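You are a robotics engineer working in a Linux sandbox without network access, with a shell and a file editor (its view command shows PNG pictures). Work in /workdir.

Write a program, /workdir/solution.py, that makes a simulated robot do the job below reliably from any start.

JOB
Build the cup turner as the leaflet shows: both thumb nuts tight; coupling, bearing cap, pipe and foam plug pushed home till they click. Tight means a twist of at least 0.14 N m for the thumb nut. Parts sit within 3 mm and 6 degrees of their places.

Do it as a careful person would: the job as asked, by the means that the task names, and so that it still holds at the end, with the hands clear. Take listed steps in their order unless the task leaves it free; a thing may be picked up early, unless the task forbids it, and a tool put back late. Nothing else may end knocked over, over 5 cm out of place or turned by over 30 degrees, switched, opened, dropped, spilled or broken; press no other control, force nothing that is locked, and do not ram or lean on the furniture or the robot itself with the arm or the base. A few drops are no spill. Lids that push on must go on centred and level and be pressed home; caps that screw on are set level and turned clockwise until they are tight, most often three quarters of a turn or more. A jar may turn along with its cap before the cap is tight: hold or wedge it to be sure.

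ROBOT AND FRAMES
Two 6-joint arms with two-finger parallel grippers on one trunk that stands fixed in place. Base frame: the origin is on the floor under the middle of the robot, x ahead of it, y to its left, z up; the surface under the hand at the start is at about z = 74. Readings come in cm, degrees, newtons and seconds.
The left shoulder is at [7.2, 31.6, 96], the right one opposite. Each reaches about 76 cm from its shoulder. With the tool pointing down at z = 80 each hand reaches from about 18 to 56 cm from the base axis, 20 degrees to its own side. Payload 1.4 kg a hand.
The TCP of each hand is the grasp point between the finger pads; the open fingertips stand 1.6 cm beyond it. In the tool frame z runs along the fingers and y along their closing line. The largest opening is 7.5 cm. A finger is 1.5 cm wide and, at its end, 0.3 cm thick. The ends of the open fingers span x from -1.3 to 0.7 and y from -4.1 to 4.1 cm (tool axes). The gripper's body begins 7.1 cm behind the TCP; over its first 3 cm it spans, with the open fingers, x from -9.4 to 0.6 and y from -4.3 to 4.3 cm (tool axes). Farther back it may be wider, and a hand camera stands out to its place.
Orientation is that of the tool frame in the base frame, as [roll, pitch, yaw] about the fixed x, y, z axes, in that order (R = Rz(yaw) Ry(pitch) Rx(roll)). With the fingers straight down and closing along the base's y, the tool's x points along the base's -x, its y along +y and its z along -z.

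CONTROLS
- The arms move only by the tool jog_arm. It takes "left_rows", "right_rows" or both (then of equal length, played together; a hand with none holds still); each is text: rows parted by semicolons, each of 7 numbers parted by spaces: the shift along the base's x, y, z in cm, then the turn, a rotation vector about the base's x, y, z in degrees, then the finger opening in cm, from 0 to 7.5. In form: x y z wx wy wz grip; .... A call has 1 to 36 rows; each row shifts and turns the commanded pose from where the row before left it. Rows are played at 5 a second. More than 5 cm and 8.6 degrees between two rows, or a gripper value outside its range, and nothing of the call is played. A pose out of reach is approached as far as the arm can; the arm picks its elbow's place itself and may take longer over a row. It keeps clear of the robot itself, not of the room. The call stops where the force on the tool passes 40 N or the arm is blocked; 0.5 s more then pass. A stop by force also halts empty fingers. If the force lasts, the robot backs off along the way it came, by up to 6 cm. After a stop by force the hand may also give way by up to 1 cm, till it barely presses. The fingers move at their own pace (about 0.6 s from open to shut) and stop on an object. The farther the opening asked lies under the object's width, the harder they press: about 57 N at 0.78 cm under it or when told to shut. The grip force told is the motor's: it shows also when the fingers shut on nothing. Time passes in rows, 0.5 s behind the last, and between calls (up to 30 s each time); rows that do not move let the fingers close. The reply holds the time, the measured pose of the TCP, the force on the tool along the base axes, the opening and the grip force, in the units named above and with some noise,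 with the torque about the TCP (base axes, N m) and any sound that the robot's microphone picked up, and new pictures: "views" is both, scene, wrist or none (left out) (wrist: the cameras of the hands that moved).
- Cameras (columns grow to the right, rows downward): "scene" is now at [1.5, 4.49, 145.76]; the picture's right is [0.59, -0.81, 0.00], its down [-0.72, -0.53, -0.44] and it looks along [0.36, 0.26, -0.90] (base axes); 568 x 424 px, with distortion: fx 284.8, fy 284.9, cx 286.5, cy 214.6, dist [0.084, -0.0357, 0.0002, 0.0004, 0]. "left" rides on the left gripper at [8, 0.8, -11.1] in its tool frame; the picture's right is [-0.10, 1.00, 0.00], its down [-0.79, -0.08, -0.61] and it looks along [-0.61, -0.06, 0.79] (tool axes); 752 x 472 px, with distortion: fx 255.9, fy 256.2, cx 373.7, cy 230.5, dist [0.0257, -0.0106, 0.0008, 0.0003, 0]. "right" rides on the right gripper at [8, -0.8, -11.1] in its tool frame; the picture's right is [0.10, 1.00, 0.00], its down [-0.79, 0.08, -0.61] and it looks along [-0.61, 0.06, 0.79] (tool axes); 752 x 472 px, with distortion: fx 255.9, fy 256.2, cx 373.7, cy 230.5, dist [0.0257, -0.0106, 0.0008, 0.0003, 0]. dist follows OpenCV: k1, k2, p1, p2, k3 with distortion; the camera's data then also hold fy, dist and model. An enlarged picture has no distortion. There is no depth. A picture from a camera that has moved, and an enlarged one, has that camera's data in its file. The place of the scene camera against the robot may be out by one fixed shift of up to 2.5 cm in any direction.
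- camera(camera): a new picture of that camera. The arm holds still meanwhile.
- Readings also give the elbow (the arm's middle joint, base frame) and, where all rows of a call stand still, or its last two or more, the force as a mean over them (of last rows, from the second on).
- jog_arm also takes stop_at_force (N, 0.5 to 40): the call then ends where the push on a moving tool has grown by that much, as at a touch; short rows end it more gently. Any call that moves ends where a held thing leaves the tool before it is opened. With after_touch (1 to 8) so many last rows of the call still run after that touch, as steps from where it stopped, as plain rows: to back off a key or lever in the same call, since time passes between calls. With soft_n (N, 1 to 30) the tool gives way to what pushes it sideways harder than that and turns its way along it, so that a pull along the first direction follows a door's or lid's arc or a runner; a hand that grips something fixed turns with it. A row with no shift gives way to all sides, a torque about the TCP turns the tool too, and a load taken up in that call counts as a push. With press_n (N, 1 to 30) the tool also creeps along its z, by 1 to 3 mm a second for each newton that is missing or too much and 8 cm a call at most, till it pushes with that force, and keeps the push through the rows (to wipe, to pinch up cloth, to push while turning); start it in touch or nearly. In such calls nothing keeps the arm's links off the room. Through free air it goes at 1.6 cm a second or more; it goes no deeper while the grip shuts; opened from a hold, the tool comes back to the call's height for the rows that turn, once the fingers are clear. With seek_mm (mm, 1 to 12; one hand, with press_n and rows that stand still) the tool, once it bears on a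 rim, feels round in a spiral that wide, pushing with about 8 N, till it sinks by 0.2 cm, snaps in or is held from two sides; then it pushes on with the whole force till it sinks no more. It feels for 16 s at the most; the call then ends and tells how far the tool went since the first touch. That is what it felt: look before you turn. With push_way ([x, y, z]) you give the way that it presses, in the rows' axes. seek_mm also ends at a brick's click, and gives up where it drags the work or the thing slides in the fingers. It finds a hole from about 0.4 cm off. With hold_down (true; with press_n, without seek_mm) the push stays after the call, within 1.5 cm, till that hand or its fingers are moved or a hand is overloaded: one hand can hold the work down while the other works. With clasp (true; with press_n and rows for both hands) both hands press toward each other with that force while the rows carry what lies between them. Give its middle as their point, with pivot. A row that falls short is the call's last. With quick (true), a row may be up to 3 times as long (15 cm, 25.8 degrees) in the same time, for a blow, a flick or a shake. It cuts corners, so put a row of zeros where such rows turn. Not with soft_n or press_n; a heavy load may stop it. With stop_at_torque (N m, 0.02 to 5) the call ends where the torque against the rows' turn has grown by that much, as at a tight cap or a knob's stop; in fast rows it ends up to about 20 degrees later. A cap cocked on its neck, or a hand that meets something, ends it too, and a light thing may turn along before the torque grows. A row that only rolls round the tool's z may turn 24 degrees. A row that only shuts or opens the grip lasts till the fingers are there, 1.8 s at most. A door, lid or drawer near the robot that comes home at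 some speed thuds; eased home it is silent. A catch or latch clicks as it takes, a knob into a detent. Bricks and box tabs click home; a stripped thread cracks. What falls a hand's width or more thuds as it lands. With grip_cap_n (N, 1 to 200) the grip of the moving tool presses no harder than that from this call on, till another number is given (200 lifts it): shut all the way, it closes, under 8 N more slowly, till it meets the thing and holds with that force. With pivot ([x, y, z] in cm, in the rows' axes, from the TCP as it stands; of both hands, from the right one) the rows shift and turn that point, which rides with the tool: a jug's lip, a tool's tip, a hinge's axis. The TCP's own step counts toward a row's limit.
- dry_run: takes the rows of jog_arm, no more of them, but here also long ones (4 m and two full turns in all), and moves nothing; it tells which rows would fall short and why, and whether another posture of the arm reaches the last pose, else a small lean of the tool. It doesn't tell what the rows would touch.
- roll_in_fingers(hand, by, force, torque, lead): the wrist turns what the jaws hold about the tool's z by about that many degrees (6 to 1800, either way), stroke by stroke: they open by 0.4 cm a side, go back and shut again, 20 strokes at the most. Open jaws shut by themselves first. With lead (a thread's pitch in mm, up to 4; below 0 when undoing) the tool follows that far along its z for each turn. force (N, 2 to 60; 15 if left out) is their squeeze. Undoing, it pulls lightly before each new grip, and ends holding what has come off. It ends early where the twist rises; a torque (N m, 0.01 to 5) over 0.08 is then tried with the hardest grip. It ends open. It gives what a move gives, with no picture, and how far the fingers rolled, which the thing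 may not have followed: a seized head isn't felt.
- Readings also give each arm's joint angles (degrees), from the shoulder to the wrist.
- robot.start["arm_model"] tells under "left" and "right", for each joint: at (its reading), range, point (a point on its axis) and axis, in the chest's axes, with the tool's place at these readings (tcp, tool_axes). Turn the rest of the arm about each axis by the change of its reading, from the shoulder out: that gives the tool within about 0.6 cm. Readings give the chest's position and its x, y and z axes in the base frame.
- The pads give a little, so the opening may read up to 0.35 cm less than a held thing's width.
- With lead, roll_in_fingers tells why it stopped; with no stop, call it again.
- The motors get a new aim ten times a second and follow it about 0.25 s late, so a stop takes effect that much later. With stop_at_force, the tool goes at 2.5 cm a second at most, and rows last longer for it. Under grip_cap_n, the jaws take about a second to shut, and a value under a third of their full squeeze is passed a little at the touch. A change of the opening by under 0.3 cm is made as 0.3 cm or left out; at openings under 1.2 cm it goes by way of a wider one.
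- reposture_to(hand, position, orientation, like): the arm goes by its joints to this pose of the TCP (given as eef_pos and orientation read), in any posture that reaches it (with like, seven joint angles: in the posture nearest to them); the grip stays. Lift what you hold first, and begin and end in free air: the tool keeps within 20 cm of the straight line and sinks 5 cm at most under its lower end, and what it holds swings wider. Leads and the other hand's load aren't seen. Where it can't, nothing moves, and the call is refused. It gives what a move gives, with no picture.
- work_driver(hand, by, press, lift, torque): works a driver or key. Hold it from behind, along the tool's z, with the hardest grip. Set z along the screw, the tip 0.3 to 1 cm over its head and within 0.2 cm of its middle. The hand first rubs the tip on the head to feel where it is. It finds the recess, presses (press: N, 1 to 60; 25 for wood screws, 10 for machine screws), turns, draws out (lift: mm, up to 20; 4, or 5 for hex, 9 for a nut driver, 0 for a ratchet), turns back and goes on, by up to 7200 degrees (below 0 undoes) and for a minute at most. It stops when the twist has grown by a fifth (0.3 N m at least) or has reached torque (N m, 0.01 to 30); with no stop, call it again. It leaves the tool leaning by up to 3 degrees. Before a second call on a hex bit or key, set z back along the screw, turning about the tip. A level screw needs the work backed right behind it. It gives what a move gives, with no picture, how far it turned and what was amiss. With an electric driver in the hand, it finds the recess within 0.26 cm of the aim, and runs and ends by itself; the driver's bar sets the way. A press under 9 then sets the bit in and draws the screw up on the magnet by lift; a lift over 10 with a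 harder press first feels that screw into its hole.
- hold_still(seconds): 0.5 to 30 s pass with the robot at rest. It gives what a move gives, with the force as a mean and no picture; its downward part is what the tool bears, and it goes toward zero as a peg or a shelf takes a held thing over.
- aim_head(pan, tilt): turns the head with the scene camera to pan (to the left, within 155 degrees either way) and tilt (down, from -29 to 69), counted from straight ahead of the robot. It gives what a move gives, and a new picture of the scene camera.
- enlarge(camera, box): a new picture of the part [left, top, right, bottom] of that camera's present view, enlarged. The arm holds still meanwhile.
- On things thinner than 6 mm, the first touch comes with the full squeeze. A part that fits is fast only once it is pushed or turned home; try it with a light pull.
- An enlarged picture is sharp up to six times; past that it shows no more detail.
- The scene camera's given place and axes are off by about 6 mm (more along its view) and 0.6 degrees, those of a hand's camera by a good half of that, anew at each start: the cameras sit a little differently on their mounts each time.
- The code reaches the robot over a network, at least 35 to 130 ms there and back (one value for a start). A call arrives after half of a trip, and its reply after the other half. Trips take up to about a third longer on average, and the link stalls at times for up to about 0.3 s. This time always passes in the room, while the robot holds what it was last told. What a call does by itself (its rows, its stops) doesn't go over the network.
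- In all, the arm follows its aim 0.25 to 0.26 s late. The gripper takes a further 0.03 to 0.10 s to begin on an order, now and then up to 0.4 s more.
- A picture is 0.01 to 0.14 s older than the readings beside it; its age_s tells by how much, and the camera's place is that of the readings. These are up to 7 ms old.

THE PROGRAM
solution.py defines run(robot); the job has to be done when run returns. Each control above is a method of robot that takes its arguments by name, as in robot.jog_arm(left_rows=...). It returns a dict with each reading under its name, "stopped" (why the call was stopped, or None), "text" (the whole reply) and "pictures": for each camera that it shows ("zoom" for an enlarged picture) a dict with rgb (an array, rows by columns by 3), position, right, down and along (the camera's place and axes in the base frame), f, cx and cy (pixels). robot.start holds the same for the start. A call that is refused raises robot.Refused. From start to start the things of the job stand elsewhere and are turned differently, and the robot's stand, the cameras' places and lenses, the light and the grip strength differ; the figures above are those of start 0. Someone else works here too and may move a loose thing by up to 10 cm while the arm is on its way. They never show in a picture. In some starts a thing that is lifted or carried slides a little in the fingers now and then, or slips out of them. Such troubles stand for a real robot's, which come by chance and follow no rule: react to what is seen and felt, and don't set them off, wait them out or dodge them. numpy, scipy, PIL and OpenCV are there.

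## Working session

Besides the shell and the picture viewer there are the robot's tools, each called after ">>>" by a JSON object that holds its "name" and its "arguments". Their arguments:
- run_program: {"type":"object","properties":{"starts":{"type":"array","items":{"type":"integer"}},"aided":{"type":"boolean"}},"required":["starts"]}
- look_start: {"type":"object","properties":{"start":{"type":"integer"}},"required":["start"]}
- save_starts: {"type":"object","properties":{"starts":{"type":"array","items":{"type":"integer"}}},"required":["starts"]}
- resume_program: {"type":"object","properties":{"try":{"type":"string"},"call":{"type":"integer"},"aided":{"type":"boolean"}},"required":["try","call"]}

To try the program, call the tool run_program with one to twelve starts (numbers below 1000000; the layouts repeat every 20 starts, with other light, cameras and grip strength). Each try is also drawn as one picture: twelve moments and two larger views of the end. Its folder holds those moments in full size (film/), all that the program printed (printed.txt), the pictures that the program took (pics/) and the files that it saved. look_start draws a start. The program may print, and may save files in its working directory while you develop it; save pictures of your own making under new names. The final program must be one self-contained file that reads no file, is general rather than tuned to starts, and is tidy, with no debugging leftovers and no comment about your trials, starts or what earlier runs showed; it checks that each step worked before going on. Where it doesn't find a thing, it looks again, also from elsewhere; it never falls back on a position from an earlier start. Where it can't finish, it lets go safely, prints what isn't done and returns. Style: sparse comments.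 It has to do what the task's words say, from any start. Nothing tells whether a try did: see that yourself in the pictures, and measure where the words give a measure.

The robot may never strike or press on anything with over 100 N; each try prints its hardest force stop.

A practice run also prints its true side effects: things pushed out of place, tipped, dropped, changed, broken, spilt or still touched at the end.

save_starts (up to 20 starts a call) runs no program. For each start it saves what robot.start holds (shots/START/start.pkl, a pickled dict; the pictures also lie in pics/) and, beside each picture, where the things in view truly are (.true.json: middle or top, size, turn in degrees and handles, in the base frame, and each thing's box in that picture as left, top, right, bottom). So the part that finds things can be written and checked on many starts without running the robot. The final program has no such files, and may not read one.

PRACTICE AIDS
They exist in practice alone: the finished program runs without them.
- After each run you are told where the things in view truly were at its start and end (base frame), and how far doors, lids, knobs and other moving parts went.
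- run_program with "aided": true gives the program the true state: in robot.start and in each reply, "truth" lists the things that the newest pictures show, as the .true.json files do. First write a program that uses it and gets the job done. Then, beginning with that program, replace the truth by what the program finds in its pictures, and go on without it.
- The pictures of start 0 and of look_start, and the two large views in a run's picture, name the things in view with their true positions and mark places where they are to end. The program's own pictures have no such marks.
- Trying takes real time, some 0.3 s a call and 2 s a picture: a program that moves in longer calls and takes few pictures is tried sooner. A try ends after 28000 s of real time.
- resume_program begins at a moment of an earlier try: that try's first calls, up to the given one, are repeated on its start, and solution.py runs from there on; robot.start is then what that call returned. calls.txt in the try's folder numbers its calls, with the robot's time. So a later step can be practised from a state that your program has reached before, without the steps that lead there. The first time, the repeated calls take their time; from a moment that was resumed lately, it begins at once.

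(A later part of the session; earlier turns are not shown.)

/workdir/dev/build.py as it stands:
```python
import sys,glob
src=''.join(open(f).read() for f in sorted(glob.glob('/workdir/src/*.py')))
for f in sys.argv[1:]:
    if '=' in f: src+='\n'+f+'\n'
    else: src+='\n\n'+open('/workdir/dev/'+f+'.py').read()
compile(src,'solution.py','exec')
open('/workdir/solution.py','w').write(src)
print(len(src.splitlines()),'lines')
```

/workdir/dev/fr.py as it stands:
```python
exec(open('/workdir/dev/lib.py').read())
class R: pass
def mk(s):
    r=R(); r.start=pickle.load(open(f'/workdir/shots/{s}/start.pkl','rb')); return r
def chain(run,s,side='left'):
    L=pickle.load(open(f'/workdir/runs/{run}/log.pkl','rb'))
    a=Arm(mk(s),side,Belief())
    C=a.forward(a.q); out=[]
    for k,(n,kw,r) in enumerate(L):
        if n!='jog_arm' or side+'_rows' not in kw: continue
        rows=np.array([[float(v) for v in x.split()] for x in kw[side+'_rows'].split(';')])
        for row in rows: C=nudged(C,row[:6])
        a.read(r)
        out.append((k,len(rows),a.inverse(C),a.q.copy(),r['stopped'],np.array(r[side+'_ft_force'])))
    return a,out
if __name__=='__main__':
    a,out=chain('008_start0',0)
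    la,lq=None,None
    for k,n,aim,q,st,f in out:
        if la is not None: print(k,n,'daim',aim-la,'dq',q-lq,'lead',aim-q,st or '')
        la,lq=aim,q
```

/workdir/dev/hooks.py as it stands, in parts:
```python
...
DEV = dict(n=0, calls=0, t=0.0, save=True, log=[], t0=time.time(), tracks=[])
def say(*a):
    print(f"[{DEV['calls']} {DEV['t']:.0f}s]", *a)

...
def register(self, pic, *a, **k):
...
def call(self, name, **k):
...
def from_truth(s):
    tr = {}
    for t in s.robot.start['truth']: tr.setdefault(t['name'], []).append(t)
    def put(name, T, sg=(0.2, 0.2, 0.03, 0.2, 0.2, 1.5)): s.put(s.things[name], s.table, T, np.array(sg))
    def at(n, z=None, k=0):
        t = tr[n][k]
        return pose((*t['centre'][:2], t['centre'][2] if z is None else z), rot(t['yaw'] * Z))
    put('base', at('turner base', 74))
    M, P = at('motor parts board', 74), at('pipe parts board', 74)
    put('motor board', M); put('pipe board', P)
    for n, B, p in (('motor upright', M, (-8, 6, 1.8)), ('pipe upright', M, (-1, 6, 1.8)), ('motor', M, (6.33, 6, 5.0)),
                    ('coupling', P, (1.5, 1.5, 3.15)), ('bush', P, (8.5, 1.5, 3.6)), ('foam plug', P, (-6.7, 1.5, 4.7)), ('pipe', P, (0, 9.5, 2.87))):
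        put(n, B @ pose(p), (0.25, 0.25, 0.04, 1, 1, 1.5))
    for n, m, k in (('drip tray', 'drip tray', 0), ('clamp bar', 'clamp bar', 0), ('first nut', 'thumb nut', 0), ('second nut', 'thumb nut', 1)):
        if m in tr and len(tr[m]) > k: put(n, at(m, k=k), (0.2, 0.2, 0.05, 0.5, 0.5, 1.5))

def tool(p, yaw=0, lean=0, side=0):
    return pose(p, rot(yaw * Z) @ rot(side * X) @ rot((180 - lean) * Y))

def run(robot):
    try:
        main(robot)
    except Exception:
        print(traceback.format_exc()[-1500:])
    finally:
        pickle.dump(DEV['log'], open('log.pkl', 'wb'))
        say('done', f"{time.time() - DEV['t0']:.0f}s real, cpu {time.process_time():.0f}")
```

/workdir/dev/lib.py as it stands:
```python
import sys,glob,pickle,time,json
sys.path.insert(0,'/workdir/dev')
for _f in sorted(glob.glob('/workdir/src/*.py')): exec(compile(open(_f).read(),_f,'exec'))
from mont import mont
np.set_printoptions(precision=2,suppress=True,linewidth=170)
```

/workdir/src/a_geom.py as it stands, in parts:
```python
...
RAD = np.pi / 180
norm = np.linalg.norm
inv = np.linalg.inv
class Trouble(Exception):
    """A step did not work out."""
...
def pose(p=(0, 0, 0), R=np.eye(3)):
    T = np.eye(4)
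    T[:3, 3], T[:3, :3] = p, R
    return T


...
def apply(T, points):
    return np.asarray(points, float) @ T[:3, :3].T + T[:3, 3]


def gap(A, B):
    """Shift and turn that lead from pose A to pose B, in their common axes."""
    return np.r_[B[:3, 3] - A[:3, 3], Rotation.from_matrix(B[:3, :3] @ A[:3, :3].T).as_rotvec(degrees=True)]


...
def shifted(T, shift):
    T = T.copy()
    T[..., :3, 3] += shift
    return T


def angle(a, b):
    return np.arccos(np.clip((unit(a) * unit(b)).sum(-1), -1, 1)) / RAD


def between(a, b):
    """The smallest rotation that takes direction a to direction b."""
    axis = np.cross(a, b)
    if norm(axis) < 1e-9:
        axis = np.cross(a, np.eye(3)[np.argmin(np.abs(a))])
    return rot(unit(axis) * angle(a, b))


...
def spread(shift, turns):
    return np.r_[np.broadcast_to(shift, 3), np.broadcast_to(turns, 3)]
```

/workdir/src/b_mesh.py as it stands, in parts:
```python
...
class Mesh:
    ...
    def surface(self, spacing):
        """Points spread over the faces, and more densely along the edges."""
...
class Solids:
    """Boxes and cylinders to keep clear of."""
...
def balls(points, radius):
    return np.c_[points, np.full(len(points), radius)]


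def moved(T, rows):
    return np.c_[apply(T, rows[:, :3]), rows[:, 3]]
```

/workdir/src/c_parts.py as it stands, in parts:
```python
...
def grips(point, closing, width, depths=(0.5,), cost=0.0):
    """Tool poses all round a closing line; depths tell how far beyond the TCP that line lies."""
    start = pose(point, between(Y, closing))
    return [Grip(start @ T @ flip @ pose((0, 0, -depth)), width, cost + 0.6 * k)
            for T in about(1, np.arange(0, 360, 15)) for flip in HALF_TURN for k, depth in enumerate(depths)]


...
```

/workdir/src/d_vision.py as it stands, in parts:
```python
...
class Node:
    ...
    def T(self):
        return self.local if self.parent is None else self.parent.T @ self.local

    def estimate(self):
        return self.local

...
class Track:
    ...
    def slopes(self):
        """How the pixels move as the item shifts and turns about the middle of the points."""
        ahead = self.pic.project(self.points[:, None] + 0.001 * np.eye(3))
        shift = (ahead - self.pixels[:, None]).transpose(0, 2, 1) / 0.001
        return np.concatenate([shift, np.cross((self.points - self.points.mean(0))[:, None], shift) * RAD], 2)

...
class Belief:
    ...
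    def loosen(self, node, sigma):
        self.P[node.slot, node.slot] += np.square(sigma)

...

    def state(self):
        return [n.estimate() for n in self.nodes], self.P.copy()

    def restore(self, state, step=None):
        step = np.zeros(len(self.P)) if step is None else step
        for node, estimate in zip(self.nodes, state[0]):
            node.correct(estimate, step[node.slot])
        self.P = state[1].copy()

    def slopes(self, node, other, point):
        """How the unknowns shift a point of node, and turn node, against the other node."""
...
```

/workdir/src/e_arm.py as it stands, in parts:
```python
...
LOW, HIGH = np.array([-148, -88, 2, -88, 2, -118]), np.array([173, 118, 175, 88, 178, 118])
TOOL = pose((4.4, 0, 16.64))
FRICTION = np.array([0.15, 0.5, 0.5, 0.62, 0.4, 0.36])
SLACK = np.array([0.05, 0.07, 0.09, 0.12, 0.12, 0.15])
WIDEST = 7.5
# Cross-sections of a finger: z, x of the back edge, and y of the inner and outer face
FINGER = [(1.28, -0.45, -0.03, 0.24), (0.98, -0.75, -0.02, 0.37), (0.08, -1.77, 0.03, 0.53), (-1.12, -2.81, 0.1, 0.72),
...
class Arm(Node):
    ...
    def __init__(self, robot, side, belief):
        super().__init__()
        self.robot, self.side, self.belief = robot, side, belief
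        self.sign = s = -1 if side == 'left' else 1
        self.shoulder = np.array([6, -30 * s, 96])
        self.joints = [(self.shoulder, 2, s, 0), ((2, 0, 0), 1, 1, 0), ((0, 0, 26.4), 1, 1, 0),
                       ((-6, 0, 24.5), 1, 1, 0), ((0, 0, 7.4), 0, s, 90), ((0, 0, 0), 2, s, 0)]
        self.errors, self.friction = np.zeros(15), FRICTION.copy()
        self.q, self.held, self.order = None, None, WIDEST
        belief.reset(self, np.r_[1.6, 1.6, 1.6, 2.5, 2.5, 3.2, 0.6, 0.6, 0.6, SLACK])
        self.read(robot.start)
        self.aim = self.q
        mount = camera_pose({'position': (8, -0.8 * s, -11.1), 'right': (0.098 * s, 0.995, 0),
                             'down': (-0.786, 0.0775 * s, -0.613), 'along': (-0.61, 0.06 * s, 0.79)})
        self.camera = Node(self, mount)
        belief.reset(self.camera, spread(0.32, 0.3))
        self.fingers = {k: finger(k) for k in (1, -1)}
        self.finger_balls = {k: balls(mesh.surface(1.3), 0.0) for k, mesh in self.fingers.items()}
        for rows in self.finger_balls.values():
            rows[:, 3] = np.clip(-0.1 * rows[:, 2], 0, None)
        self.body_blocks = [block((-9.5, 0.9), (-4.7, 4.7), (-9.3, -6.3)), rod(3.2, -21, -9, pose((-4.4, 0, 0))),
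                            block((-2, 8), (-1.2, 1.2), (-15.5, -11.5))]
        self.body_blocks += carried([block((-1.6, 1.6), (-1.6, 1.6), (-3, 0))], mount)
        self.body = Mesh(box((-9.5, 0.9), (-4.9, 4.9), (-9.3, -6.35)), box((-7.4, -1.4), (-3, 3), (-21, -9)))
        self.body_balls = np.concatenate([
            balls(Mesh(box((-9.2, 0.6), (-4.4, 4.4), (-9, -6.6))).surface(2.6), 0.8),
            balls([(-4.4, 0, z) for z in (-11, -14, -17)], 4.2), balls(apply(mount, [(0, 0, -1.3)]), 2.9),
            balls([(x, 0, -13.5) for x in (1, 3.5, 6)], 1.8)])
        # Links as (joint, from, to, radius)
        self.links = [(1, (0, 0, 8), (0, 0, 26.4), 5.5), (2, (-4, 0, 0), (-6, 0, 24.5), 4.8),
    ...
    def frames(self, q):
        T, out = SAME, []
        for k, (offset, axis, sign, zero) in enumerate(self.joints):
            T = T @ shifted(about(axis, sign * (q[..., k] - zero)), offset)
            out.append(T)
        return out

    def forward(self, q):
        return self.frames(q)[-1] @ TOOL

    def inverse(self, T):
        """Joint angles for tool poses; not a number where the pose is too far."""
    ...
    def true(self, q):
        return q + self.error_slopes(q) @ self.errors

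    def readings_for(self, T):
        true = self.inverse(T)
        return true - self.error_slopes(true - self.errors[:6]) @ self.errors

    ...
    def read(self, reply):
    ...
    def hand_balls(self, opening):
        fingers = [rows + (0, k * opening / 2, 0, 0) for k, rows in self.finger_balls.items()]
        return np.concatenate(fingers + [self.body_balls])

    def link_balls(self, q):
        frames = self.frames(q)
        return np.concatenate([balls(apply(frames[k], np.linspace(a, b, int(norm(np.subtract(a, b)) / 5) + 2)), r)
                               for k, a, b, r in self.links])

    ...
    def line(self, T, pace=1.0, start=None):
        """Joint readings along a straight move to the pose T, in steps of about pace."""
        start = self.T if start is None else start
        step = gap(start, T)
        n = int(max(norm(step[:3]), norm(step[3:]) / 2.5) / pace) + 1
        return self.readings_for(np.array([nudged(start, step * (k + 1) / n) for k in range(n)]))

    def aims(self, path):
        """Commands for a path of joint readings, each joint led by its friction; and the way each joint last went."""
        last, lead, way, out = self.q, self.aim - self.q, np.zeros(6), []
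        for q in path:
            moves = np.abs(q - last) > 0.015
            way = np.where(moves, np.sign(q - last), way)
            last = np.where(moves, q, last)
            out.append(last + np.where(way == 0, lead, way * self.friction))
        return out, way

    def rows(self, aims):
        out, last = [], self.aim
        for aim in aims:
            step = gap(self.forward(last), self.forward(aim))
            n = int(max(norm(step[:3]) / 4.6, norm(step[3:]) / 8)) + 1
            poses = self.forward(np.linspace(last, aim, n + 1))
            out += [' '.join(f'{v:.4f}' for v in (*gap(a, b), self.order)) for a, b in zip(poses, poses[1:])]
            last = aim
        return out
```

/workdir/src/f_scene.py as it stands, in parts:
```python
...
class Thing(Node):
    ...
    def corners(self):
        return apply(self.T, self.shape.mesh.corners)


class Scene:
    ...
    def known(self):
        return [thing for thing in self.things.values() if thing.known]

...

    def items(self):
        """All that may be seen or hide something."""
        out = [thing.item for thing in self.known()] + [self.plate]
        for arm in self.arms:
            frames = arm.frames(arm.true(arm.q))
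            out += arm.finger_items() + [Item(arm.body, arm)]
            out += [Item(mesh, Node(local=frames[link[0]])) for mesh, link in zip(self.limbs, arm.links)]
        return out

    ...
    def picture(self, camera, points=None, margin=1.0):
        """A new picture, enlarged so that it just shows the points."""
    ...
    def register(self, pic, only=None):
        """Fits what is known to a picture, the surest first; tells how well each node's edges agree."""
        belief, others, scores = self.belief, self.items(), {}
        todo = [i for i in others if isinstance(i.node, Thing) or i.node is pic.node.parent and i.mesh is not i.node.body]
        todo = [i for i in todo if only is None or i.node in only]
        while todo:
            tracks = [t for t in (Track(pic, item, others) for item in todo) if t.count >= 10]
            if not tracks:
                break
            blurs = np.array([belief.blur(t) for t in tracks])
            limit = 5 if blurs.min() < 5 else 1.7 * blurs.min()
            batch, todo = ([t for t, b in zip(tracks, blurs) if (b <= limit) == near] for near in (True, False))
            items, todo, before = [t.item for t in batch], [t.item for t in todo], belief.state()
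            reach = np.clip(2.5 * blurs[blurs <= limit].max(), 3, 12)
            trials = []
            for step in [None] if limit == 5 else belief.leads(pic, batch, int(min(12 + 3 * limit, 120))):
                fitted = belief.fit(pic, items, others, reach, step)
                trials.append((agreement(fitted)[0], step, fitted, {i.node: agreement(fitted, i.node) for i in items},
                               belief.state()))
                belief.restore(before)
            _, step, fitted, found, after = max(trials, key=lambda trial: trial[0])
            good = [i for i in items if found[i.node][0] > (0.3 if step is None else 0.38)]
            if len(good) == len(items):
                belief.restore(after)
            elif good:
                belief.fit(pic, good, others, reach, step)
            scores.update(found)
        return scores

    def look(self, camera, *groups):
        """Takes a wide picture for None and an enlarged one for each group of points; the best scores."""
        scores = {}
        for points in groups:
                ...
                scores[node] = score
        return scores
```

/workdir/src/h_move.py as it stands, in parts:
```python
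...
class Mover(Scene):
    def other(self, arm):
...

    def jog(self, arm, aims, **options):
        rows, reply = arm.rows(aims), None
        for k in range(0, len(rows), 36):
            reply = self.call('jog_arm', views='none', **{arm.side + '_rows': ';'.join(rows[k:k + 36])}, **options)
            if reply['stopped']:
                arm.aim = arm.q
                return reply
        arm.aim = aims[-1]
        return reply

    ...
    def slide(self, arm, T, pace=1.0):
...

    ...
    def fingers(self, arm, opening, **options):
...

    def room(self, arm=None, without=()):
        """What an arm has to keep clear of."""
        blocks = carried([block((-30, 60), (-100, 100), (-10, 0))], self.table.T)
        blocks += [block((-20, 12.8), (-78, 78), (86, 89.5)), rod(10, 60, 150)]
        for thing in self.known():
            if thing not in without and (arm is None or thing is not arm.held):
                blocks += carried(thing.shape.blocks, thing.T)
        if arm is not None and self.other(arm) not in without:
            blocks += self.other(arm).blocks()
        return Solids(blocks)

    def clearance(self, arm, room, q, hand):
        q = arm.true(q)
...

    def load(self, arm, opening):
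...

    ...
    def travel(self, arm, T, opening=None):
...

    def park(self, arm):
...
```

```bash
cd /workdir; cat > dev/fr3.py <<'E'
exec(open('/workdir/dev/fr.py').read().split("if __name__")[0])
for run,last in (('008_start0',92),('010_start0',999),('009_start0',999)):
    a,out=chain(run,0)
    L=pickle.load(open(f'/workdir/runs/{run}/log.pkl','rb'))
    A=[];Tq=[]
    for k,n,aim,q,st,f in out:
        if k>last: break
        m=np.array(L[k][2]['left_moment']); p=a.forward(q)[:3,3]
        tau=[s*(T[:3,ax]@(np.cross((p-T[:3,3])/100,f)+m)) for T,(_,ax,s,_) in zip(a.frames(q),a.joints)]
        A.append(aim-q);Tq.append(tau)
    A=np.array(A);Tq=np.array(Tq)
    for j in range(6):
        c=np.polyfit(A[:,j],Tq[:,j],1); print(run,j,np.round(c,3),'resid',(Tq[:,j]-np.polyval(c,A[:,j])).std().round(3),'range',np.ptp(A[:,j]).round(2))
    if run[2]=='8':
        for x,t,o in list(zip(A,Tq,out))[-14:]: print(x,t,o[5])
E
python dev/fr3.py
```

```text
008_start0 0 [-0.31  0.  ] resid 0.133 range 0.87
008_start0 1 [-0.84 -0.07] resid 0.673 range 6.52
008_start0 2 [-1.12 -0.18] resid 0.333 range 2.73
008_start0 3 [-0.25 -0.04] resid 0.424 range 8.25
008_start0 4 [-0.02 -0.01] resid 0.089 range 1.47
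008_start0 5 [-0.09 -0.  ] resid 0.042 range 1.25
[-0.14  0.67  0.36 -0.57 -0.18 -0.16] [-0.07 -0.33 -0.25  0.03  0.06 -0.01] [0.2 0.3 1.3]
[-0.07  0.74  0.2  -0.57 -0.19 -0.09] [ 0.08 -0.15  0.02  0.16 -0.08  0.03] [-0.2 -0.4  1. ]
[-0.06  0.88  0.15 -0.56 -0.18 -0.09] [-0.04 -0.15 -0.16 -0.02  0.05 -0.04] [0.2 0.3 0.5]
[-0.07  0.88  0.19 -0.59 -0.18 -0.09] [-0.05 -0.35 -0.09  0.16  0.01  0.01] [-0.3  0.1  1.7]
[-0.03  0.82  0.19 -0.53 -0.18 -0.05] [-0.03 -0.25 -0.05  0.14  0.02  0.02] [-0.2  0.   1.3]
[-0.06  1.02  0.31 -0.85 -0.18 -0.08] [ 0.17 -1.12 -0.7   0.14 -0.07  0.06] [ 0.5 -0.6  4.4]
[-0.06  1.33  0.41 -1.26 -0.18 -0.08] [-0.07 -1.12 -0.19  0.55  0.   -0.01] [-1.3  0.   5.5]
[-0.12  2.02  0.45 -2.02 -0.23 -0.15] [-0.07 -1.69 -0.47  0.65  0.03  0.02] [-1.4 -0.1  7.8]
[-0.12  2.68  0.6  -2.82 -0.23 -0.15] [ 0.18 -2.92 -1.21  0.83 -0.11  0.03] [-0.9 -0.8 12.7]
[-0.08  3.34  0.74 -3.62 -0.23 -0.11] [ 0.05 -3.41 -1.38  0.99 -0.01  0.02] [-1.3 -0.4 14.9]
[-0.11  3.92  0.99 -4.53 -0.24 -0.13] [ 0.03 -4.29 -1.26  1.64  0.05 -0.01] [-3.1 -0.6 19.8]
[-0.06  4.56  1.16 -5.34 -0.24 -0.08] [ 0.2  -4.71 -1.58  1.62 -0.05  0.04] [-2.7 -1.2 21.2]
[-0.11  4.89  1.75 -6.64 -0.3  -0.14] [ 0.2  -5.95 -2.44  1.64 -0.08  0.08] [-2.  -1.2 25.5]
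[-0.05  5.56  1.81 -7.37 -0.3  -0.07] [ 0.16 -6.53 -2.45  2.01 -0.01  0.07] [-2.9 -1.2 28.6]
010_start0 0 [-0.11 -0.01] resid 0.171 range 0.74
010_start0 1 [-0.09 -0.  ] resid 0.223 range 2.18
010_start0 2 [-0.95 -0.06] resid 0.421 range 1.33
010_start0 3 [-0.17 -0.05] resid 0.31 range 2.3
010_start0 4 [-0.06  0.01] resid 0.093 range 1.7
010_start0 5 [ 0.04 -0.  ] resid 0.033 range 0.51
009_start0 0 [-0.36  0.03] resid 0.181 range 0.98
009_start0 1 [-0.19 -0.  ] resid 0.183 range 1.87
009_start0 2 [-0.35 -0.05] resid 0.359 range 1.11
009_start0 3 [ 0.05 -0.06] resid 0.25 range 1.5
009_start0 4 [ 0.08 -0.  ] resid 0.09 range 1.59
009_start0 5 [-0.07 -0.  ] resid 0.042 range 1.37
```

```bash
cd /workdir; cat > dev/t2.py <<'E'
def main(robot):
    s = Mover(robot); from_truth(s)
    s.register(s.lenses['scene'])
    a = s.left; B = s.things['base'].T
    s.register(s.lenses['left'])
    K = np.array([1.4, 1.4, 1.4, 0.28, 0.25, 0.25])
    def torques(q, f, m=np.zeros(3)):
        p = a.forward(q)[:3, 3]
        return np.array([sg * (T[:3, ax] @ (np.cross((p - T[:3, 3]) / 100, f) + m)) for T, (_, ax, sg, _) in zip(a.frames(q), a.joints)])
    T = tool((B[0, 3] + 14, B[1, 3] + 5, 80), 0, 0)
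    s.travel(a, T); s.look('left', None); s.fingers(a, 0)
    s.slide(a, tool((B[0, 3] + 14, B[1, 3] + 5, 75.2)), 0.5); q0 = a.q.copy(); T0 = a.forward(q0)
    A, Q = [], []
    for f in [(0, 0, -10), (0, 0, -20), (0, 0, -28)] + [(x, 0, -28) for x in (4, 8, 12, 6, 0, -4, -8, -12, -6, 0)] + [(0, y, -28) for y in (4, 8, 12, 6, 0, -4, -8, -12, -6, 0)] + [(0, 0, -10)]:
        aim = q0 + torques(q0, np.array(f, float)) / K
        r = s.jog(a, list(np.linspace(a.aim, aim, 4)[1:]) + [aim] * 3)
        tau = -torques(a.q, a.force, np.array(r['left_moment']))
        say(f, 'read', a.force, np.array(r['left_moment']), 'moved', gap(T0, a.forward(a.q)), 'lead', aim - a.q, 'tau', tau)
        A.append(aim - a.q); Q.append(tau)
    A, Q = np.array(A), np.array(Q)
    for j in range(6): say(j, np.polyfit(A[:, j], Q[:, j], 1))
    s.jog(a, list(np.linspace(a.aim, q0, 4)[1:])); s.slide(a, T)
E
python dev/build.py hooks t2
```

```text
1213 lines
```

>>> {"name": "run_program", "arguments": {"starts": [0], "aided": true}}

```text
start 0: the program ran to its end; ended at 60 s after 30 calls; force stops 0; side effects: none; picture: runs/012_start0/film.png
truly, at the start (base frame, cm): turner base middle [32.5, 30.0, 75.0], turned -90.0 degrees; motor upright middle [37.2, 70.3, 81.0], turned -89.0 degrees; pipe upright middle [37.4, 63.3, 80.0], turned -89.0 degrees; drip tray middle [19.7, 11.2, 76.7], turned 67.0 degrees; geared motor middle [37.6, 55.2, 79.0], turned 97.0 degrees; clamp bar middle [45.1, 72.1, 76.4], turned -4.0 degrees; bearing bush middle [31.6, -8.9, 77.6], turned -95.0 degrees; thumb nut middle [31.1, 59.6, 76.4], turned 131.0 degrees; thumb nut middle [29.8, 47.2, 74.6], turned 6.0 degrees; shaft coupling middle [31.8, -1.8, 77.1], turned 89.0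 degrees; bearing cap middle [19.9, 66.8, 76.4], turned 180.0 degrees; banded pipe middle [39.8, -0.5, 76.8], turned -95.0 degrees; green foam plug middle [31.9, 6.4, 78.6], turned -91.0 degrees; motor parts board middle [31.4, 62.2, 75.4], turned -89.0 degrees; pipe parts board middle [30.3, -0.3, 75.0], turned -91.0 degrees; purple t-shirt middle [35.1, -39.0, 76.8], its own corners (two of the hem, then the upper outer ends) [[33.3, -45.3, 74.2], [42.0, -42.4, 74.2], [44.7, -39.4, 74.1], [26.9, -43.4, 74.1]], the middle of its top edge [37.2, -29.0, 74.2], 20% lying open
truly, at the end (base frame, cm): turner base middle [32.5, 30.0, 75.0], turned -90.0 degrees; motor upright middle [37.2, 70.3, 81.0], turned -89.0 degrees; pipe upright middle [37.4, 63.3, 80.0], turned -89.0 degrees; drip tray middle [19.7, 11.2, 76.7], turned 67.0 degrees; geared motor middle [37.6, 55.2, 79.0], turned 97.0 degrees; clamp bar middle [45.1, 72.1, 76.4], turned -4.0 degrees; bearing bush middle [31.6, -8.9, 77.6], turned -95.0 degrees; thumb nut middle [31.1, 59.6, 76.4], turned 131.0 degrees; thumb nut middle [29.8, 47.2, 74.6], turned 6.0 degrees; shaft coupling middle [31.8, -1.8, 77.1], turned 89.0 degrees; bearing cap middle [19.9, 66.8, 76.4], turned 180.0 degrees; banded pipe middle [39.8, -0.5, 76.8], turned -95.0 degrees; green foam plug middle [31.9, 6.4, 78.6], turned -91.0 degrees; cup turner leaflet middle [64.1, 27.6, 87.3], turned -89.0 degrees; pipe parts board middle [30.3, -0.3, 75.0], turned -91.0 degrees; motor parts board middle [31.4, 62.2, 75.4], turned -89.0 degrees
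0.19 -0.04  0.03]
[17 38s] (0, 0, -28) read [-0.3 -0.1 28.4] [ 0.01 -0.23 -0.04] moved [-0.16  0.07 -0.38  0.51  1.34 -0.31] lead [-0.16  6.43  4.97 -5.86 -0.43  0.01] tau [-0.07 11.19  4.98 -1.28  0.03  0.02]
[18 39s] (0, 4, -28) read [ 0.5 -2.  27.4] [ 0.01 -0.23 -0.03] moved [-0.33  0.42 -0.45  0.78  1.66 -0.02] lead [-0.95  6.26  4.79 -6.41  1.89 -0.62] tau [-0.86 10.89  4.97 -1.13  0.33 -0.07]
[19 41s] (0, 8, -28) read [ 0.1 -5.6 28. ] [ 0.01 -0.25 -0.01] moved [-0.15  0.59 -0.34  1.    1.38 -0.02] lead [-1.99  6.2   5.   -6.87  4.35 -1.2 ] tau [-2.29 11.01  4.83 -1.31  0.9  -0.24]
[20 43s] (0, 12, -28) read [ 0.9 -9.1 28.2] [-0.01 -0.2  -0.07] moved [-0.24  0.71 -0.42  1.09  1.58  0.08] lead [-3.02  5.99  4.88 -7.37  6.88 -1.87] tau [-3.8  11.09  4.9  -1.32  1.5  -0.34]
[21 45s] (0, 6, -28) read [ 0.9 -4.5 28.8] [-0.04 -0.21 -0.02] moved [-0.32  0.49 -0.42  0.78  1.66 -0.02] lead [-1.44  6.22  4.81 -6.71  3.21 -0.88] tau [-1.89 11.42  5.21 -1.21  0.8  -0.19]
[22 46s] (0, 0, -28) read [ 1.5  0.5 29.4] [ 0.06 -0.22  0.01] moved [-0.33  0.04 -0.46  0.38  1.73 -0.31] lead [-0.14  6.3   4.92 -6.09 -0.35  0.02] tau [ 0.14 11.92  5.76 -0.94 -0.08 -0.01]
[23 48s] (0, -4, -28) read [ 2.   3.2 28.2] [ 0.04 -0.21  0.  ] moved [-0.32 -0.11 -0.44  0.17  1.82 -0.41] lead [ 0.89  6.3   5.22 -5.87 -2.8   0.7 ] tau [ 1.2  11.61  5.83 -0.7  -0.48  0.11]
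[24 50s] (0, -8, -28) read [-0.4  5.1 28.9] [ 0.08 -0.19  0.06] moved [-0.33 -0.23 -0.47  0.08  1.81 -0.5 ] lead [ 1.93  6.39  5.24 -5.36 -5.34  1.38] tau [ 2.14 11.4   5.14 -1.27 -0.87  0.14]
[25 52s] (0, -12, -28) read [ 1.7  9.5 27.9] [ 0.12 -0.19  0.07] moved [-0.35 -0.38 -0.47  0.37  1.93 -0.71] lead [ 2.78  6.46  5.36 -5.   -8.29  1.96] tau [ 3.83 11.55  5.88 -0.62 -1.62  0.32]
[26 53s] (0, -6, -28) read [ 0.7  5.2 28.1] [ 0.05 -0.2   0.02] moved [-0.33 -0.18 -0.46  0.87  1.96 -0.72] lead [ 1.1   6.29  5.31 -5.7  -4.82  0.97] tau [ 2.09 11.33  5.4  -0.97 -0.9   0.2 ]
[27 55s] (0, 0, -28) read [-0.9 -0.1 28.9] [ 0.07 -0.25 -0.01] moved [-0.24  0.1  -0.42  1.18  1.79 -0.52] lead [-0.4   6.18  5.27 -6.27 -1.15 -0.03] tau [-0.01 11.27  4.84 -1.46 -0.1   0.  ]
[28 57s] (0, 0, -10) read [ 3.   0.2 13.8] [ 0.08 -0.06  0.02] moved [-0.03  0.2  -0.1   1.01  1.27 -0.42] lead [-0.21  1.55  3.18 -3.45 -1.08  0.14] tau [-0.05  6.07  3.53  0.1  -0.06 -0.03]
[28 57s] 0 [1.27 0.24]
[28 57s] 1 [1.45 2.26]
[28 57s] 2 [ 1.18 -0.62]
[28 57s] 3 [0.19 0.01]
[28 57s] 4 [0.2  0.04]
[28 57s] 5 [ 0.17 -0.01]
[30 60s] done 33s real, cpu 8
```

```bash
cd /workdir; python - <<'E'
import re
p='src/e_arm.py'; s=open(p).read()
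s=s.replace("FRICTION = np.array([0.15, 0.5, 0.5, 0.62, 0.4, 0.36])\nSLACK = np.array([0.05, 0.07, 0.09, 0.12, 0.12, 0.15])",
"STIFFNESS = np.array([1.4, 1.4, 1.4, 0.18, 0.18, 0.18])  # N m for each degree that a joint is short of its aim\nFRICTION = np.array([0.25, 0.8, 0.4, 0.55, 0.45, 0.35])\nSLACK = np.array([0.05, 0.07, 0.09, 0.12, 0.14, 0.2])")
s=s.replace("self.errors, self.friction = np.zeros(15), FRICTION.copy()","self.errors = np.r_[np.zeros(6), 0.5, 0.5, 0.3, np.zeros(6)]")
s=s.replace("""        self.finger_balls = {k: balls(mesh.surface(1.3), 0.0) for k, mesh in self.fingers.items()}
        for rows in self.finger_balls.values():
            rows[:, 3] = np.clip(-0.1 * rows[:, 2], 0, None)
""","""        self.finger_balls = {k: balls(mesh.surface(1.3), 0.0) for k, mesh in self.fingers.items()}
        for rows in self.finger_balls.values():
            rows[:, 3] = np.clip(-0.06 * rows[:, 2], 0, None)
            rows[rows[:, 2] > 1.2, 2] = TIP
""")
s=s.replace("WIDEST = 7.5\n","WIDEST, TIP = 7.5, 1.52\n")
s=s.replace("""        \"\"\"Commands for a path of joint readings, each joint led by its friction; and the way each joint last went.\"\"\"
        last, lead, way, out = self.q, self.aim - self.q, np.zeros(6), []
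        for q in path:
            moves = np.abs(q - last) > 0.015
            way = np.where(moves, np.sign(q - last), way)
            last = np.where(moves, q, last)
            out.append(last + np.where(way == 0, lead, way * self.friction))
        return out, way
""","""        \"\"\"Commands for a path of joint readings, each joint led by its friction.\"\"\"
        last, way, out = self.q, np.zeros(6), []
        for q in path:
            moves = np.abs(q - last) > 0.15
            way = np.where(moves, np.sign(q - last), way)
            last = np.where(moves, q, last)
            out.append(q + way * FRICTION)
        return out

    def give(self, q, point, force):
        \"\"\"How far the aims have to lie beyond the joints for a push with that force at that point.\"\"\"
        torques = [sign * (T[..., :3, axis] * np.cross(point - T[..., :3, 3], force)).sum(-1) / 100
                   for T, (_, axis, sign, _) in zip(self.frames(q), self.joints)]
        return np.stack(torques, -1) / STIFFNESS
""")
s=s.replace("""    def rows(self, aims):
        out, last = [], self.aim
        for aim in aims:
            step = gap(self.forward(last), self.forward(aim))
            n = int(max(norm(step[:3]) / 4.6, norm(step[3:]) / 8)) + 1
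            poses = self.forward(np.linspace(last, aim, n + 1))
            out += [' '.join(f'{v:.4f}' for v in (*gap(a, b), self.order)) for a, b in zip(poses, poses[1:])]
            last = aim
        return out
""","""    def strides(self, start, aim):
        step = gap(self.forward(start), self.forward(aim))
        return int(max(norm(step[:3]) / 4.6, norm(step[3:]) / 8)) + 1

    def rows(self, start, aim, count):
        poses = self.forward(np.linspace(start, aim, count + 1))
        return [' '.join(f'{v:.4f}' for v in (*gap(a, b), self.order)) for a, b in zip(poses, poses[1:])]
""")
open(p,'w').write(s)

p='src/d_vision.py'; s=open(p).read()
s=s.replace("""    def state(self):
        return [n.estimate()""","""    def recast(self, node, J):
        \"\"\"Makes the node's unknowns these sums of the former unknowns.\"\"\"
        self.P[node.slot] = J @ self.P
        self.P[:, node.slot] = self.P @ J.T

    def measure(self, J, miss, sigma):
        before = self.state()
        gain = self.P @ J.T @ inv(J @ self.P @ J.T + np.diag(np.square(sigma)))
        self.restore(before, gain @ miss)
        self.P -= gain @ J @ self.P
        self.P = (self.P + self.P.T) / 2

    def state(self):
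        return [n.estimate()""")
open(p,'w').write(s)

p='src/f_scene.py'; s=open(p).read()
s=s.replace("""    def items(self):
        \"\"\"All""","""    def attach(self, thing, parent, keep, sigma):
        \"\"\"Lets a thing ride with another node; keep tells which of its six unknowns carry over.\"\"\"
        T = thing.T
        J = np.kron(np.eye(2), parent.T[:3, :3].T) @ self.belief.slopes(thing, parent, T[:3, 3])
        self.belief.recast(thing, np.diag(keep) @ J)
        self.belief.loosen(thing, sigma)
        thing.parent, thing.local = parent, inv(parent.T) @ T

    def items(self):
        \"\"\"All""")
s=s.replace("""        todo = [i for i in others if isinstance(i.node, Thing) or i.node is pic.node.parent and i.mesh is not i.node.body]
""","""        todo = [i for i in others if isinstance(i.node, Thing)]
        if pic.node is not self.head and pic.node.parent.opening > 0.8:
            todo += [i for i in others if i.node is pic.node.parent and i.mesh is not i.node.body]
""")
open(p,'w').write(s)

p='src/h_move.py'; s=open(p).read()
a=s.index("    def jog("); b=s.index("    def room(")
s=s[:a]+'''    def jog(self, plans, **options):
        """Plays the joint aims of one or both arms; tells why it stopped, if it did."""
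        rows = {arm: [] for arm in plans}
        for aims in zip(*plans.values()):
            count = max(arm.strides(arm.aim, aim) for arm, aim in zip(plans, aims))
            for arm, aim in zip(plans, aims):
                rows[arm] += arm.rows(arm.aim, aim, count)
                arm.aim = aim
        for k in range(0, max(map(len, rows.values())), 36):
            texts = {arm.side + '_rows': ';'.join(rows[arm][k:k + 36]) for arm in plans}
            stopped = self.call('jog_arm', views='none', **texts, **options)['stopped']
            if stopped:
                for arm in plans:
                    arm.aim = arm.q
                return stopped

    def follow(self, arm, path):
        """Moves through free air."""
        if np.isnan(path).any():
            raise Trouble('a pose is out of reach')
        if self.jog({arm: arm.aims(path)}):
            raise Trouble(f'the {arm.side} arm was stopped')
        arm.aim = arm.q + np.clip(arm.aim - arm.q, -1.3 * FRICTION, 1.3 * FRICTION)

    def slide(self, arm, T, pace=1.0):
        self.follow(arm, arm.line(T, pace))

    def shake(self, arm, path, rows=9):
        """Goes along the path and stays at its end, with a fading tremor that frees the joints of their friction."""
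        if np.isnan(path).any():
            raise Trouble('a pose is out of reach')
        sizes = np.r_[np.full(len(path) - 1, 1.8), np.linspace(2, 0.8, rows), 0]
        tremor = np.outer(sizes * (-1) ** np.arange(len(sizes)), FRICTION * (1, 1, -1, 1, -1, 1))
        if self.jog({arm: np.concatenate([path, [path[-1]] * rows]) + tremor}):
            raise Trouble(f'the {arm.side} arm was stopped')

    def settle(self, arm, T, within=0.1, tip=None):
        """Brings the tool, or its point tip, within that distance of its place in free air."""
        for gain in (0.75, 0.5, 0.4, 0.3):
            miss = gap(arm.T, T)
            lever = 0 * Z if tip is None else tip - arm.T[:3, 3]
            if norm(miss[:3] + np.cross(miss[3:], lever) * RAD) < within and norm(miss[3:]) < 7 * within:
                return
            self.shake(arm, arm.readings_for(T[None]))
            arm.aim = arm.aim + gain * (arm.q - arm.aim)

    def fingers(self, arm, opening, **options):
        arm.order = float(np.clip(opening, 0, WIDEST))
        self.jog({arm: [arm.aim]}, **options)

'''+s[b:]
open(p,'w').write(s)
E
cat > src/i_plan.py <<'E'


# ---------------------------------------------------------------- choosing grips

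class Station:
    """Where an arm may grip a thing that stands at T, and that comes or leaves by the shift way."""

    def __init__(self, scene, arm, thing, T, way, room, margins, push=None):
        self.scene, self.arm, self.grips, self.room = scene, arm, thing.shape.grips, room
        self.way, self.margins, self.checked = way, margins, {}
        self.places = T @ thing.shape.twins
        self.poses = self.places @ np.array([grip.T for grip in self.grips])[:, None]
        self.rough = np.full(self.poses.shape[:2], np.inf)
        down = self.poses[..., 2, 2] < 0.3
        poses = self.poses[down]
        ease = np.min([arm.ease(P) for P in (poses, shifted(poses, way), poses @ BACK_OFF)], 0)
        cost = (angle(poses[:, :3, 2], -Z) / 35) ** 2 + 14 / np.maximum(ease, 1)
        if push is not None:
            cost += np.abs(arm.give(arm.readings_for(poses), poses[:, :3, 3], push)).max(1) / 4
        self.rough[down] = np.where(ease > 3.5, cost, np.inf)

    def check(self, g, t):
        """The added cost of a tight place, and the opening that fits there."""
        arm, P = self.arm, self.poses[g, t]
        for k, margin in enumerate(self.margins):
            opening = min(self.grips[g].width + 2 * margin, WIDEST)
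            hand, least = arm.hand_balls(opening), np.inf
            for T in (P, P @ pose((0, 0, -1.5)), P @ BACK_OFF, shifted(P, self.way / 2), shifted(P, self.way)):
                least = min(least, self.room.clearance(moved(T, hand), 1.5))
                if least < 0.1:
                    break
            else:
                least = min(least, self.room.clearance(arm.link_balls(arm.inverse(P)), 2.5) - 1)
            if least >= 0.1:
                return 0.45 / (least + 0.1) + 0.8 * k, opening
        return np.inf, None

    def best(self, g):
        """The cost, the twin and the opening for one grip."""
        if g not in self.checked:
            found = (np.inf, None, None)
            for t in np.argsort(self.rough[g])[:12]:
                if self.rough[g, t] + 0.3 >= found[0]:
                    break
                extra, opening = self.check(g, t)
                if self.rough[g, t] + extra < found[0]:
                    found = (self.rough[g, t] + extra, t, opening)
            self.checked[g] = found
        return self.checked[g]


def common_grip(*stations, limit=40.0):
    """The cost and number of the cheapest grip that serves at all the stations."""
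    own = np.array([grip.cost for grip in stations[0].grips])
    bounds, found = own + sum(station.rough.min(1) + 0.3 for station in stations), (limit, None)
    for g in np.argsort(bounds):
        if bounds[g] >= found[0]:
            break
        cost = own[g]
        for station in stations:
            cost += station.best(g)[0] if cost < found[0] else np.inf
        if cost < found[0]:
            found = (cost, g)
    return found if found[1] is not None else (np.inf, None)
E
cat > src/j_hand.py <<'E'


# ---------------------------------------------------------------- taking and placing

Seat = namedtuple('Seat', 'host at way entry tip')
SEATS = {
    'motor upright': Seat('base', (-11.5, 0, 2.1), -Z, 1.5, (0, 0, -1.5)),
    'pipe upright': Seat('base', (-0.5, 0, 2.1), -Z, 1.5, (0, 0, -1.5)),
    'drip tray': Seat('base', (8.49, 0, 2.6), -Z, 0.4, (0, 0, -0.9)),
    'motor': Seat('motor upright', (0.02, 0, 7.5), -Z, 3.4, (0, 0, 0)),
    'clamp bar': Seat('motor upright', (0, 0, 10.56), -Z, 2.1, (0, 0, -0.6)),
    'first nut': Seat('motor upright', (0, 3.7, 11.81), -Z, 0.9, (0, 0, -0.65)),
    'second nut': Seat('motor upright', (0, -3.7, 11.81), -Z, 0.9, (0, 0, -0.65)),
    'coupling': Seat('motor', (3.18, 0, 0), -X, 1.42, (-1.8, 0, 0)),
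    'bush': Seat('pipe upright', (0, 0, 7.5), -Z, 2.3, (0, 0, 0)),
    'bearing cap': Seat('pipe upright', (0, 0, 9.7), -Z, 1.0, (0, 0, -0.7)),
    'pipe': Seat('coupling', (10, 0, 0), -X, 8.7, (-10, 0, 0)),
    'foam plug': Seat('pipe', (9, 0, 0), -X, 3.8, (-2.8, 0, 0)),
}


class Handler(Mover):
    def __init__(self, robot):
        super().__init__(robot)
        for shape in {thing.shape for thing in self.things.values()}:
            own, kept = Solids(shape.blocks), []
            for grip in shape.grips:
                hand = self.left.hand_balls(grip.width + 0.8)
                hand[hand[:, 2] < -3, 3] += 0.1
                if own.clearance(moved(grip.T, hand)) > 0.15:
                    kept.append(grip)
            shape.grips = kept

    def seat(self, thing):
        """The pose that a part is to have, and the direction in which it goes there."""
        seat = SEATS[thing.name]
        host = self.things[seat.host].T
        return host @ pose(seat.at), host[:3, :3] @ seat.way

    def source(self, arm, thing):
        room = self.room(arm, (thing, self.other(arm)))
        return Station(self, arm, thing, thing.T, 4 * Z, room, (1.1, 0.5))

    def target(self, arm, thing):
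        (T, way), room = self.seat(thing), self.room(arm, (thing, self.other(arm)))
        return Station(self, arm, thing, T, -way * (SEATS[thing.name].entry + 2), room, (0.45,))

    def close_look(self, arm, thing, point, radius):
        box_ = point + radius * np.array(list(itertools.product((-1, 1), repeat=3)))
        return self.register(self.picture(arm.side, box_, 0))

    def take(self, arm, thing, station, g):
        _, t, opening = station.best(g)
        grip = thing.shape.twins[t] @ station.grips[g].T
        self.travel(arm, thing.T @ grip @ BACK_OFF, opening)
        self.belief.loosen(thing, (0.1, 0.1, 0.01, 0.1, 0.1, 1))
        if self.register(self.picture(arm.side)).get(thing, (0,))[0] < 0.3:
            raise Trouble(f'the {thing.name} is not seen')
        self.slide(arm, thing.T @ grip @ pose((0, 0, -1.2)))
        self.register(self.picture(arm.side, thing.corners(), 2.0))
        self.slide(arm, thing.T @ grip @ pose((0, 0, -0.2)), 0.5)
        self.settle(arm, thing.T @ grip, 0.13)
        self.clasp(arm, thing, grip, station.grips[g].width)
        self.slide(arm, shifted(arm.T, 4 * Z), 0.7)

    def clasp(self, arm, thing, grip, width):
        self.fingers(arm, 0)
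        if not width - 0.6 < arm.opening < width + 0.3:
            raise Trouble(f'the fingers missed the {thing.name}')
        self.attach(thing, arm, (1, 0, 1, 0, 1, 0), (0.04, 0.04, 0.04, 0.7, 0.7, 0.7))
        pads = thing.local @ grip
        R = between(pads[:3, 1], Y)
        thing.local = pose(pads[:3, 3] * (1, 0, 1), R @ pads[:3, :3]) @ inv(grip)
        arm.held = thing

    def insert(self, arm, thing, twin):
        seat = SEATS[thing.name]

        def place(short):
            T, way = self.seat(thing)
            return shifted(T @ twin, -way * short) @ inv(thing.local)

        def off():
            T, way = self.seat(thing)
            miss = apply(thing.T, seat.tip) - apply(T @ twin, seat.tip)
            return -miss @ way, miss - way * (miss @ way)

        self.travel(arm, place(seat.entry + 2))
        self.belief.loosen(thing, (0.08, 0.01, 0.08, 0.2, 1, 0.2))
        self.register(self.picture(arm.side))
        for attempt in range(4):
            self.slide(arm, place(seat.entry + 0.5), 0.6)
            self.close_look(arm, thing, apply(thing.T, seat.tip), 3)
            self.settle(arm, place(seat.entry + 0.35), 0.08, apply(thing.T, seat.tip))
            say('before', off())
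            path = arm.line(place(-0.15), 0.2)
            self.shake(arm, path + np.linspace(0, 1, len(path))[:, None] * arm.give(path[-1], arm.T[:3, 3], 3 * self.seat(thing)[1]), 5)
            say('after', off(), arm.force)
            if off()[0] < 0.2:
                return

    def release(self, arm, thing, twin, opening):
        self.shake(arm, arm.q[None], 3)
        self.fingers(arm, opening)
        host = self.things[SEATS[thing.name].host]
        arm.held, thing.fitted = None, True
        self.put(thing, host, self.seat(thing)[0], spread(0.1, 1.5))
        self.slide(arm, arm.T @ BACK_OFF, 0.8)
        self.register(self.picture(arm.side))
        say(thing.name, 'sits', gap(pose(SEATS[thing.name].at), thing.local))

    def fit(self, thing):
        plans = []
        for arm in self.arms:
            stations = self.source(arm, thing), self.target(arm, thing)
            plans.append((*common_grip(*stations), arm, stations))
        cost, g, arm, (source, target) = min(plans, key=lambda plan: plan[0])
        say(thing.name, 'plan', [p[0] for p in plans], g is not None and (source.grips[g].T[:3, 3], source.poses[g, source.best(g)[1]][:3, 2], target.poses[g, target.best(g)[1]][:3, 2], source.best(g), target.best(g)))
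        self.park(self.other(arm))
        self.take(arm, thing, source, g)
        twin = thing.shape.twins[target.best(g)[1]] @ inv(thing.shape.twins[source.best(g)[1]])
        self.insert(arm, thing, twin)
        return arm, twin, target.best(g)[2]
E
python - <<'E'
p='/workdir/src/e_arm.py'; s=open(p).read()
s=s.replace("TOOL = pose((4.4, 0, 16.64))\n","TOOL, BACK_OFF = pose((4.4, 0, 16.64)), pose((0, 0, -4.5))\n")
open(p,'w').write(s)
p='/workdir/dev/hooks.py'; s=open(p).read()
s=s.replace("def run(robot):","""def key(s, n):
    if n is None: return None
    if isinstance(n, Thing): return n.name
    for k, v in (('left', s.left), ('right', s.right), ('table', s.table), ('head', s.head), ('trunk', s.head.parent.parent), ('lcam', s.left.camera), ('rcam', s.right.camera)):
        if v is n: return k
def unkey(s, k):
    return s.things.get(k) or {None: None, 'left': s.left, 'right': s.right, 'table': s.table, 'head': s.head, 'trunk': s.head.parent.parent, 'lcam': s.left.camera, 'rcam': s.right.camera}[k]
def simple(o): return {k: v for k, v in vars(o).items() if isinstance(v, (bool, int, float, str, np.ndarray, np.floating)) or v is None}
def checkpoint(s, label):
    D = dict(start=DEV['start'], P=s.belief.P, mount=s.head.parent.local, calls=DEV['calls'], n=DEV['n'], scene=simple(s),
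             nodes=[(key(s, n), key(s, n.parent) if isinstance(n, Thing) else None, simple(n)) for n in s.belief.nodes],
             held=[key(s, a.held) for a in s.arms])
    pickle.dump(D, open(f'ck_{DEV["calls"]}.pkl', 'wb')); say('CHECKPOINT', label)
def begin(robot, cls):
    if 'RESUME' not in globals():
        DEV['start'] = robot.start
        return cls(robot)
    D = pickle.load(open(f'/workdir/runs/{RESUME[0]}/ck_{RESUME[1]}.pkl', 'rb'))
    class R: start = D['start']
    s = cls(R); s.robot = robot; DEV.update(start=D['start'], calls=D['calls'], n=D['n'])
    s.belief.P, s.head.parent.local, s.belief.nodes = D['P'], D['mount'], []
    vars(s).update(D['scene'])
    for k, p, v in D['nodes']:
        n = unkey(s, k); vars(n).update(v); s.belief.nodes.append(n)
        if p: n.parent = unkey(s, p)
    for a, k in zip(s.arms, D['held']):
        a.held = unkey(s, k); q = a.q; a.read(robot.start); say('resumed', a.q - q)
    return s

def run(robot):""")
open(p,'w').write(s)
E
cat > dev/t3.py <<'E'
def main(robot):
    s = begin(robot, Handler)
    if not s.known():
        from_truth(s)
        s.register(s.lenses['scene'])
        for a in s.arms: s.register(s.lenses[a.side])
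    for n in ('motor upright', 'pipe upright', 'drip tray', 'motor', 'clamp bar'):
        t = s.things[n]
        if t.fitted: continue
        arm, twin, opening = s.fit(t)
        s.release(arm, t, twin, opening)
        checkpoint(s, n)
E
cat > dev/off.py <<'E'
exec(open('/workdir/dev/lib.py').read())
exec(open('/workdir/dev/hooks.py').read())
class R: pass
def mk(n):
    r=R(); r.start=dict(pickle.load(open(f'/workdir/shots/{n}/start.pkl','rb')))
    r.start['truth']=json.load(open(f'/workdir/shots/{n}/pics/000_scene.true.json'))['things']
    return r
E
cat > /tmp/a.py <<'E'
exec(open('/workdir/dev/off.py').read())
t0=time.time(); s=Handler(mk(0)); print(time.time()-t0); from_truth(s)
print({n:len(t.shape.grips) for n,t in s.things.items()})
for n in ('motor upright', 'pipe upright', 'drip tray', 'motor', 'clamp bar','first nut','coupling','bush','pipe','foam plug'):
    th=s.things[n]; t0=time.time()
    for arm in s.arms:
        so,ta=s.source(arm,th),s.target(arm,th); c,g=common_grip(so,ta)
        print(n,arm.side,round(c,1),g is not None and (so.grips[g].T[:3,3],so.poses[g,so.best(g)[1]][:3,2],ta.poses[g,ta.best(g)[1]][:3,2],np.array(so.best(g)),np.array(ta.best(g))),round(time.time()-t0,2))
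    s.put(th,s.things[SEATS[n].host],s.seat(th)[0],spread(.1,1))
E
ls shots/0/pics; python /tmp/a.py
```

```text
000_left.json
000_left.png
000_left.true.json
000_right.json
000_right.png
000_right.true.json
000_scene.json
000_scene.png
000_scene.true.json
1.2016072273254395
{'base': 0, 'motor board': 0, 'pipe board': 0, 'leaflet': 0, 'motor upright': 95, 'pipe upright': 108, 'drip tray': 211, 'motor': 107, 'clamp bar': 354, 'first nut': 96, 'second nut': 96, 'coupling': 96, 'bush': 96, 'bearing cap': 384, 'pipe': 124, 'foam plug': 48}
motor upright left 1.4 (array([ 0.  , -0.13,  5.08]), array([ 0.26,  0.  , -0.97]), array([ 0.26,  0.  , -0.97]), array([1.14, 0.  , 4.  ]), array([0.79, 0.  , 2.7 ])) 0.01
motor upright right inf False 0.01
pipe upright left 1.2 (array([ 0.  , -0.13,  5.08]), array([ 0.26,  0.  , -0.97]), array([ 0.26,  0.  , -0.97]), array([0.85, 0.  , 3.4 ]), array([0.84, 0.  , 2.1 ])) 0.01
pipe upright right inf False 0.01
drip tray left 3.5 (array([ 0.31, -0.  ,  1.36]), array([-0.1 , -0.24, -0.97]), array([ 0.  ,  0.26, -0.97]), array([1.42, 0.  , 7.5 ]), array([1.43, 0.  , 6.5 ])) 0.09
drip tray right inf False 0.11
motor left 1.6 (array([-0.02, -0.16,  2.08]), array([ 0.26,  0.  , -0.97]), array([ 0.26,  0.  , -0.97]), array([0.78, 0.  , 4.56]), array([0.87, 0.  , 3.26])) 0.01
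motor right inf False 0.01
clamp bar left 6.3 (array([-0.  ,  0.7 ,  1.21]), array([ 0.03,  0.5 , -0.87]), array([ 0.5 ,  0.  , -0.87]), array([2.73, 1.  , 4.  ]), array([2.97, 1.  , 2.7 ])) 0.03
clamp bar right inf False 0.04
first nut left 3.1 (array([-0.  ,  0.  ,  1.37]), array([-0.,  0., -1.]), array([-0.,  0., -1.]), array([1.18, 1.  , 4.3 ]), array([ 1.29, 18.  ,  3.  ])) 0.84
first nut right inf False 0.84
coupling left 3.4 (array([ 0.3,  0. , -0.9]), array([-0.,  0., -1.]), array([-0., -0., -1.]), array([ 1.01, 12.  ,  4.9 ]), array([ 1.76, 12.  ,  3.6 ])) 0.18
coupling right inf False 0.23
bush left 1.8 (array([-0.  ,  0.13,  1.38]), array([ 0.26, -0.  , -0.97]), array([-0., -0., -1.]), array([0.86, 4.  , 4.02]), array([0.95, 2.  , 2.72])) 0.61
bush right inf False 0.79
pipe left 2.9 (array([ 3.34,  0.  , -0.97]), array([-0.  , -0.26, -0.97]), array([ 0.  , -0.26, -0.97]), array([ 1.4 , 12.  ,  4.34]), array([ 0.87, 12.  ,  3.04])) 0.07
pipe right 4.5 (array([ 4.1 , -0.  , -0.87]), array([ 0.01,  0.5 , -0.87]), array([ 0.22,  0.5 , -0.84]), array([ 1.95, 12.  ,  4.34]), array([ 1.94, 13.  ,  3.04])) 0.15
foam plug left 1.3 (array([-0. ,  0. ,  0.3]), array([-0., -0., -1.]), array([-0., -0., -1.]), array([0.65, 0.  , 7.5 ]), array([0.7, 0. , 6.7])) 0.01
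foam plug right 2.7 (array([ 0.15, -0.  ,  0.26]), array([ 0.01,  0.5 , -0.87]), array([ 0.  ,  0.5 , -0.87]), array([1.23, 0.  , 7.5 ]), array([1.46, 0.  , 6.7 ])) 0.04
```

```bash
cd /workdir; python dev/build.py hooks t3
```

```text
1459 lines
```

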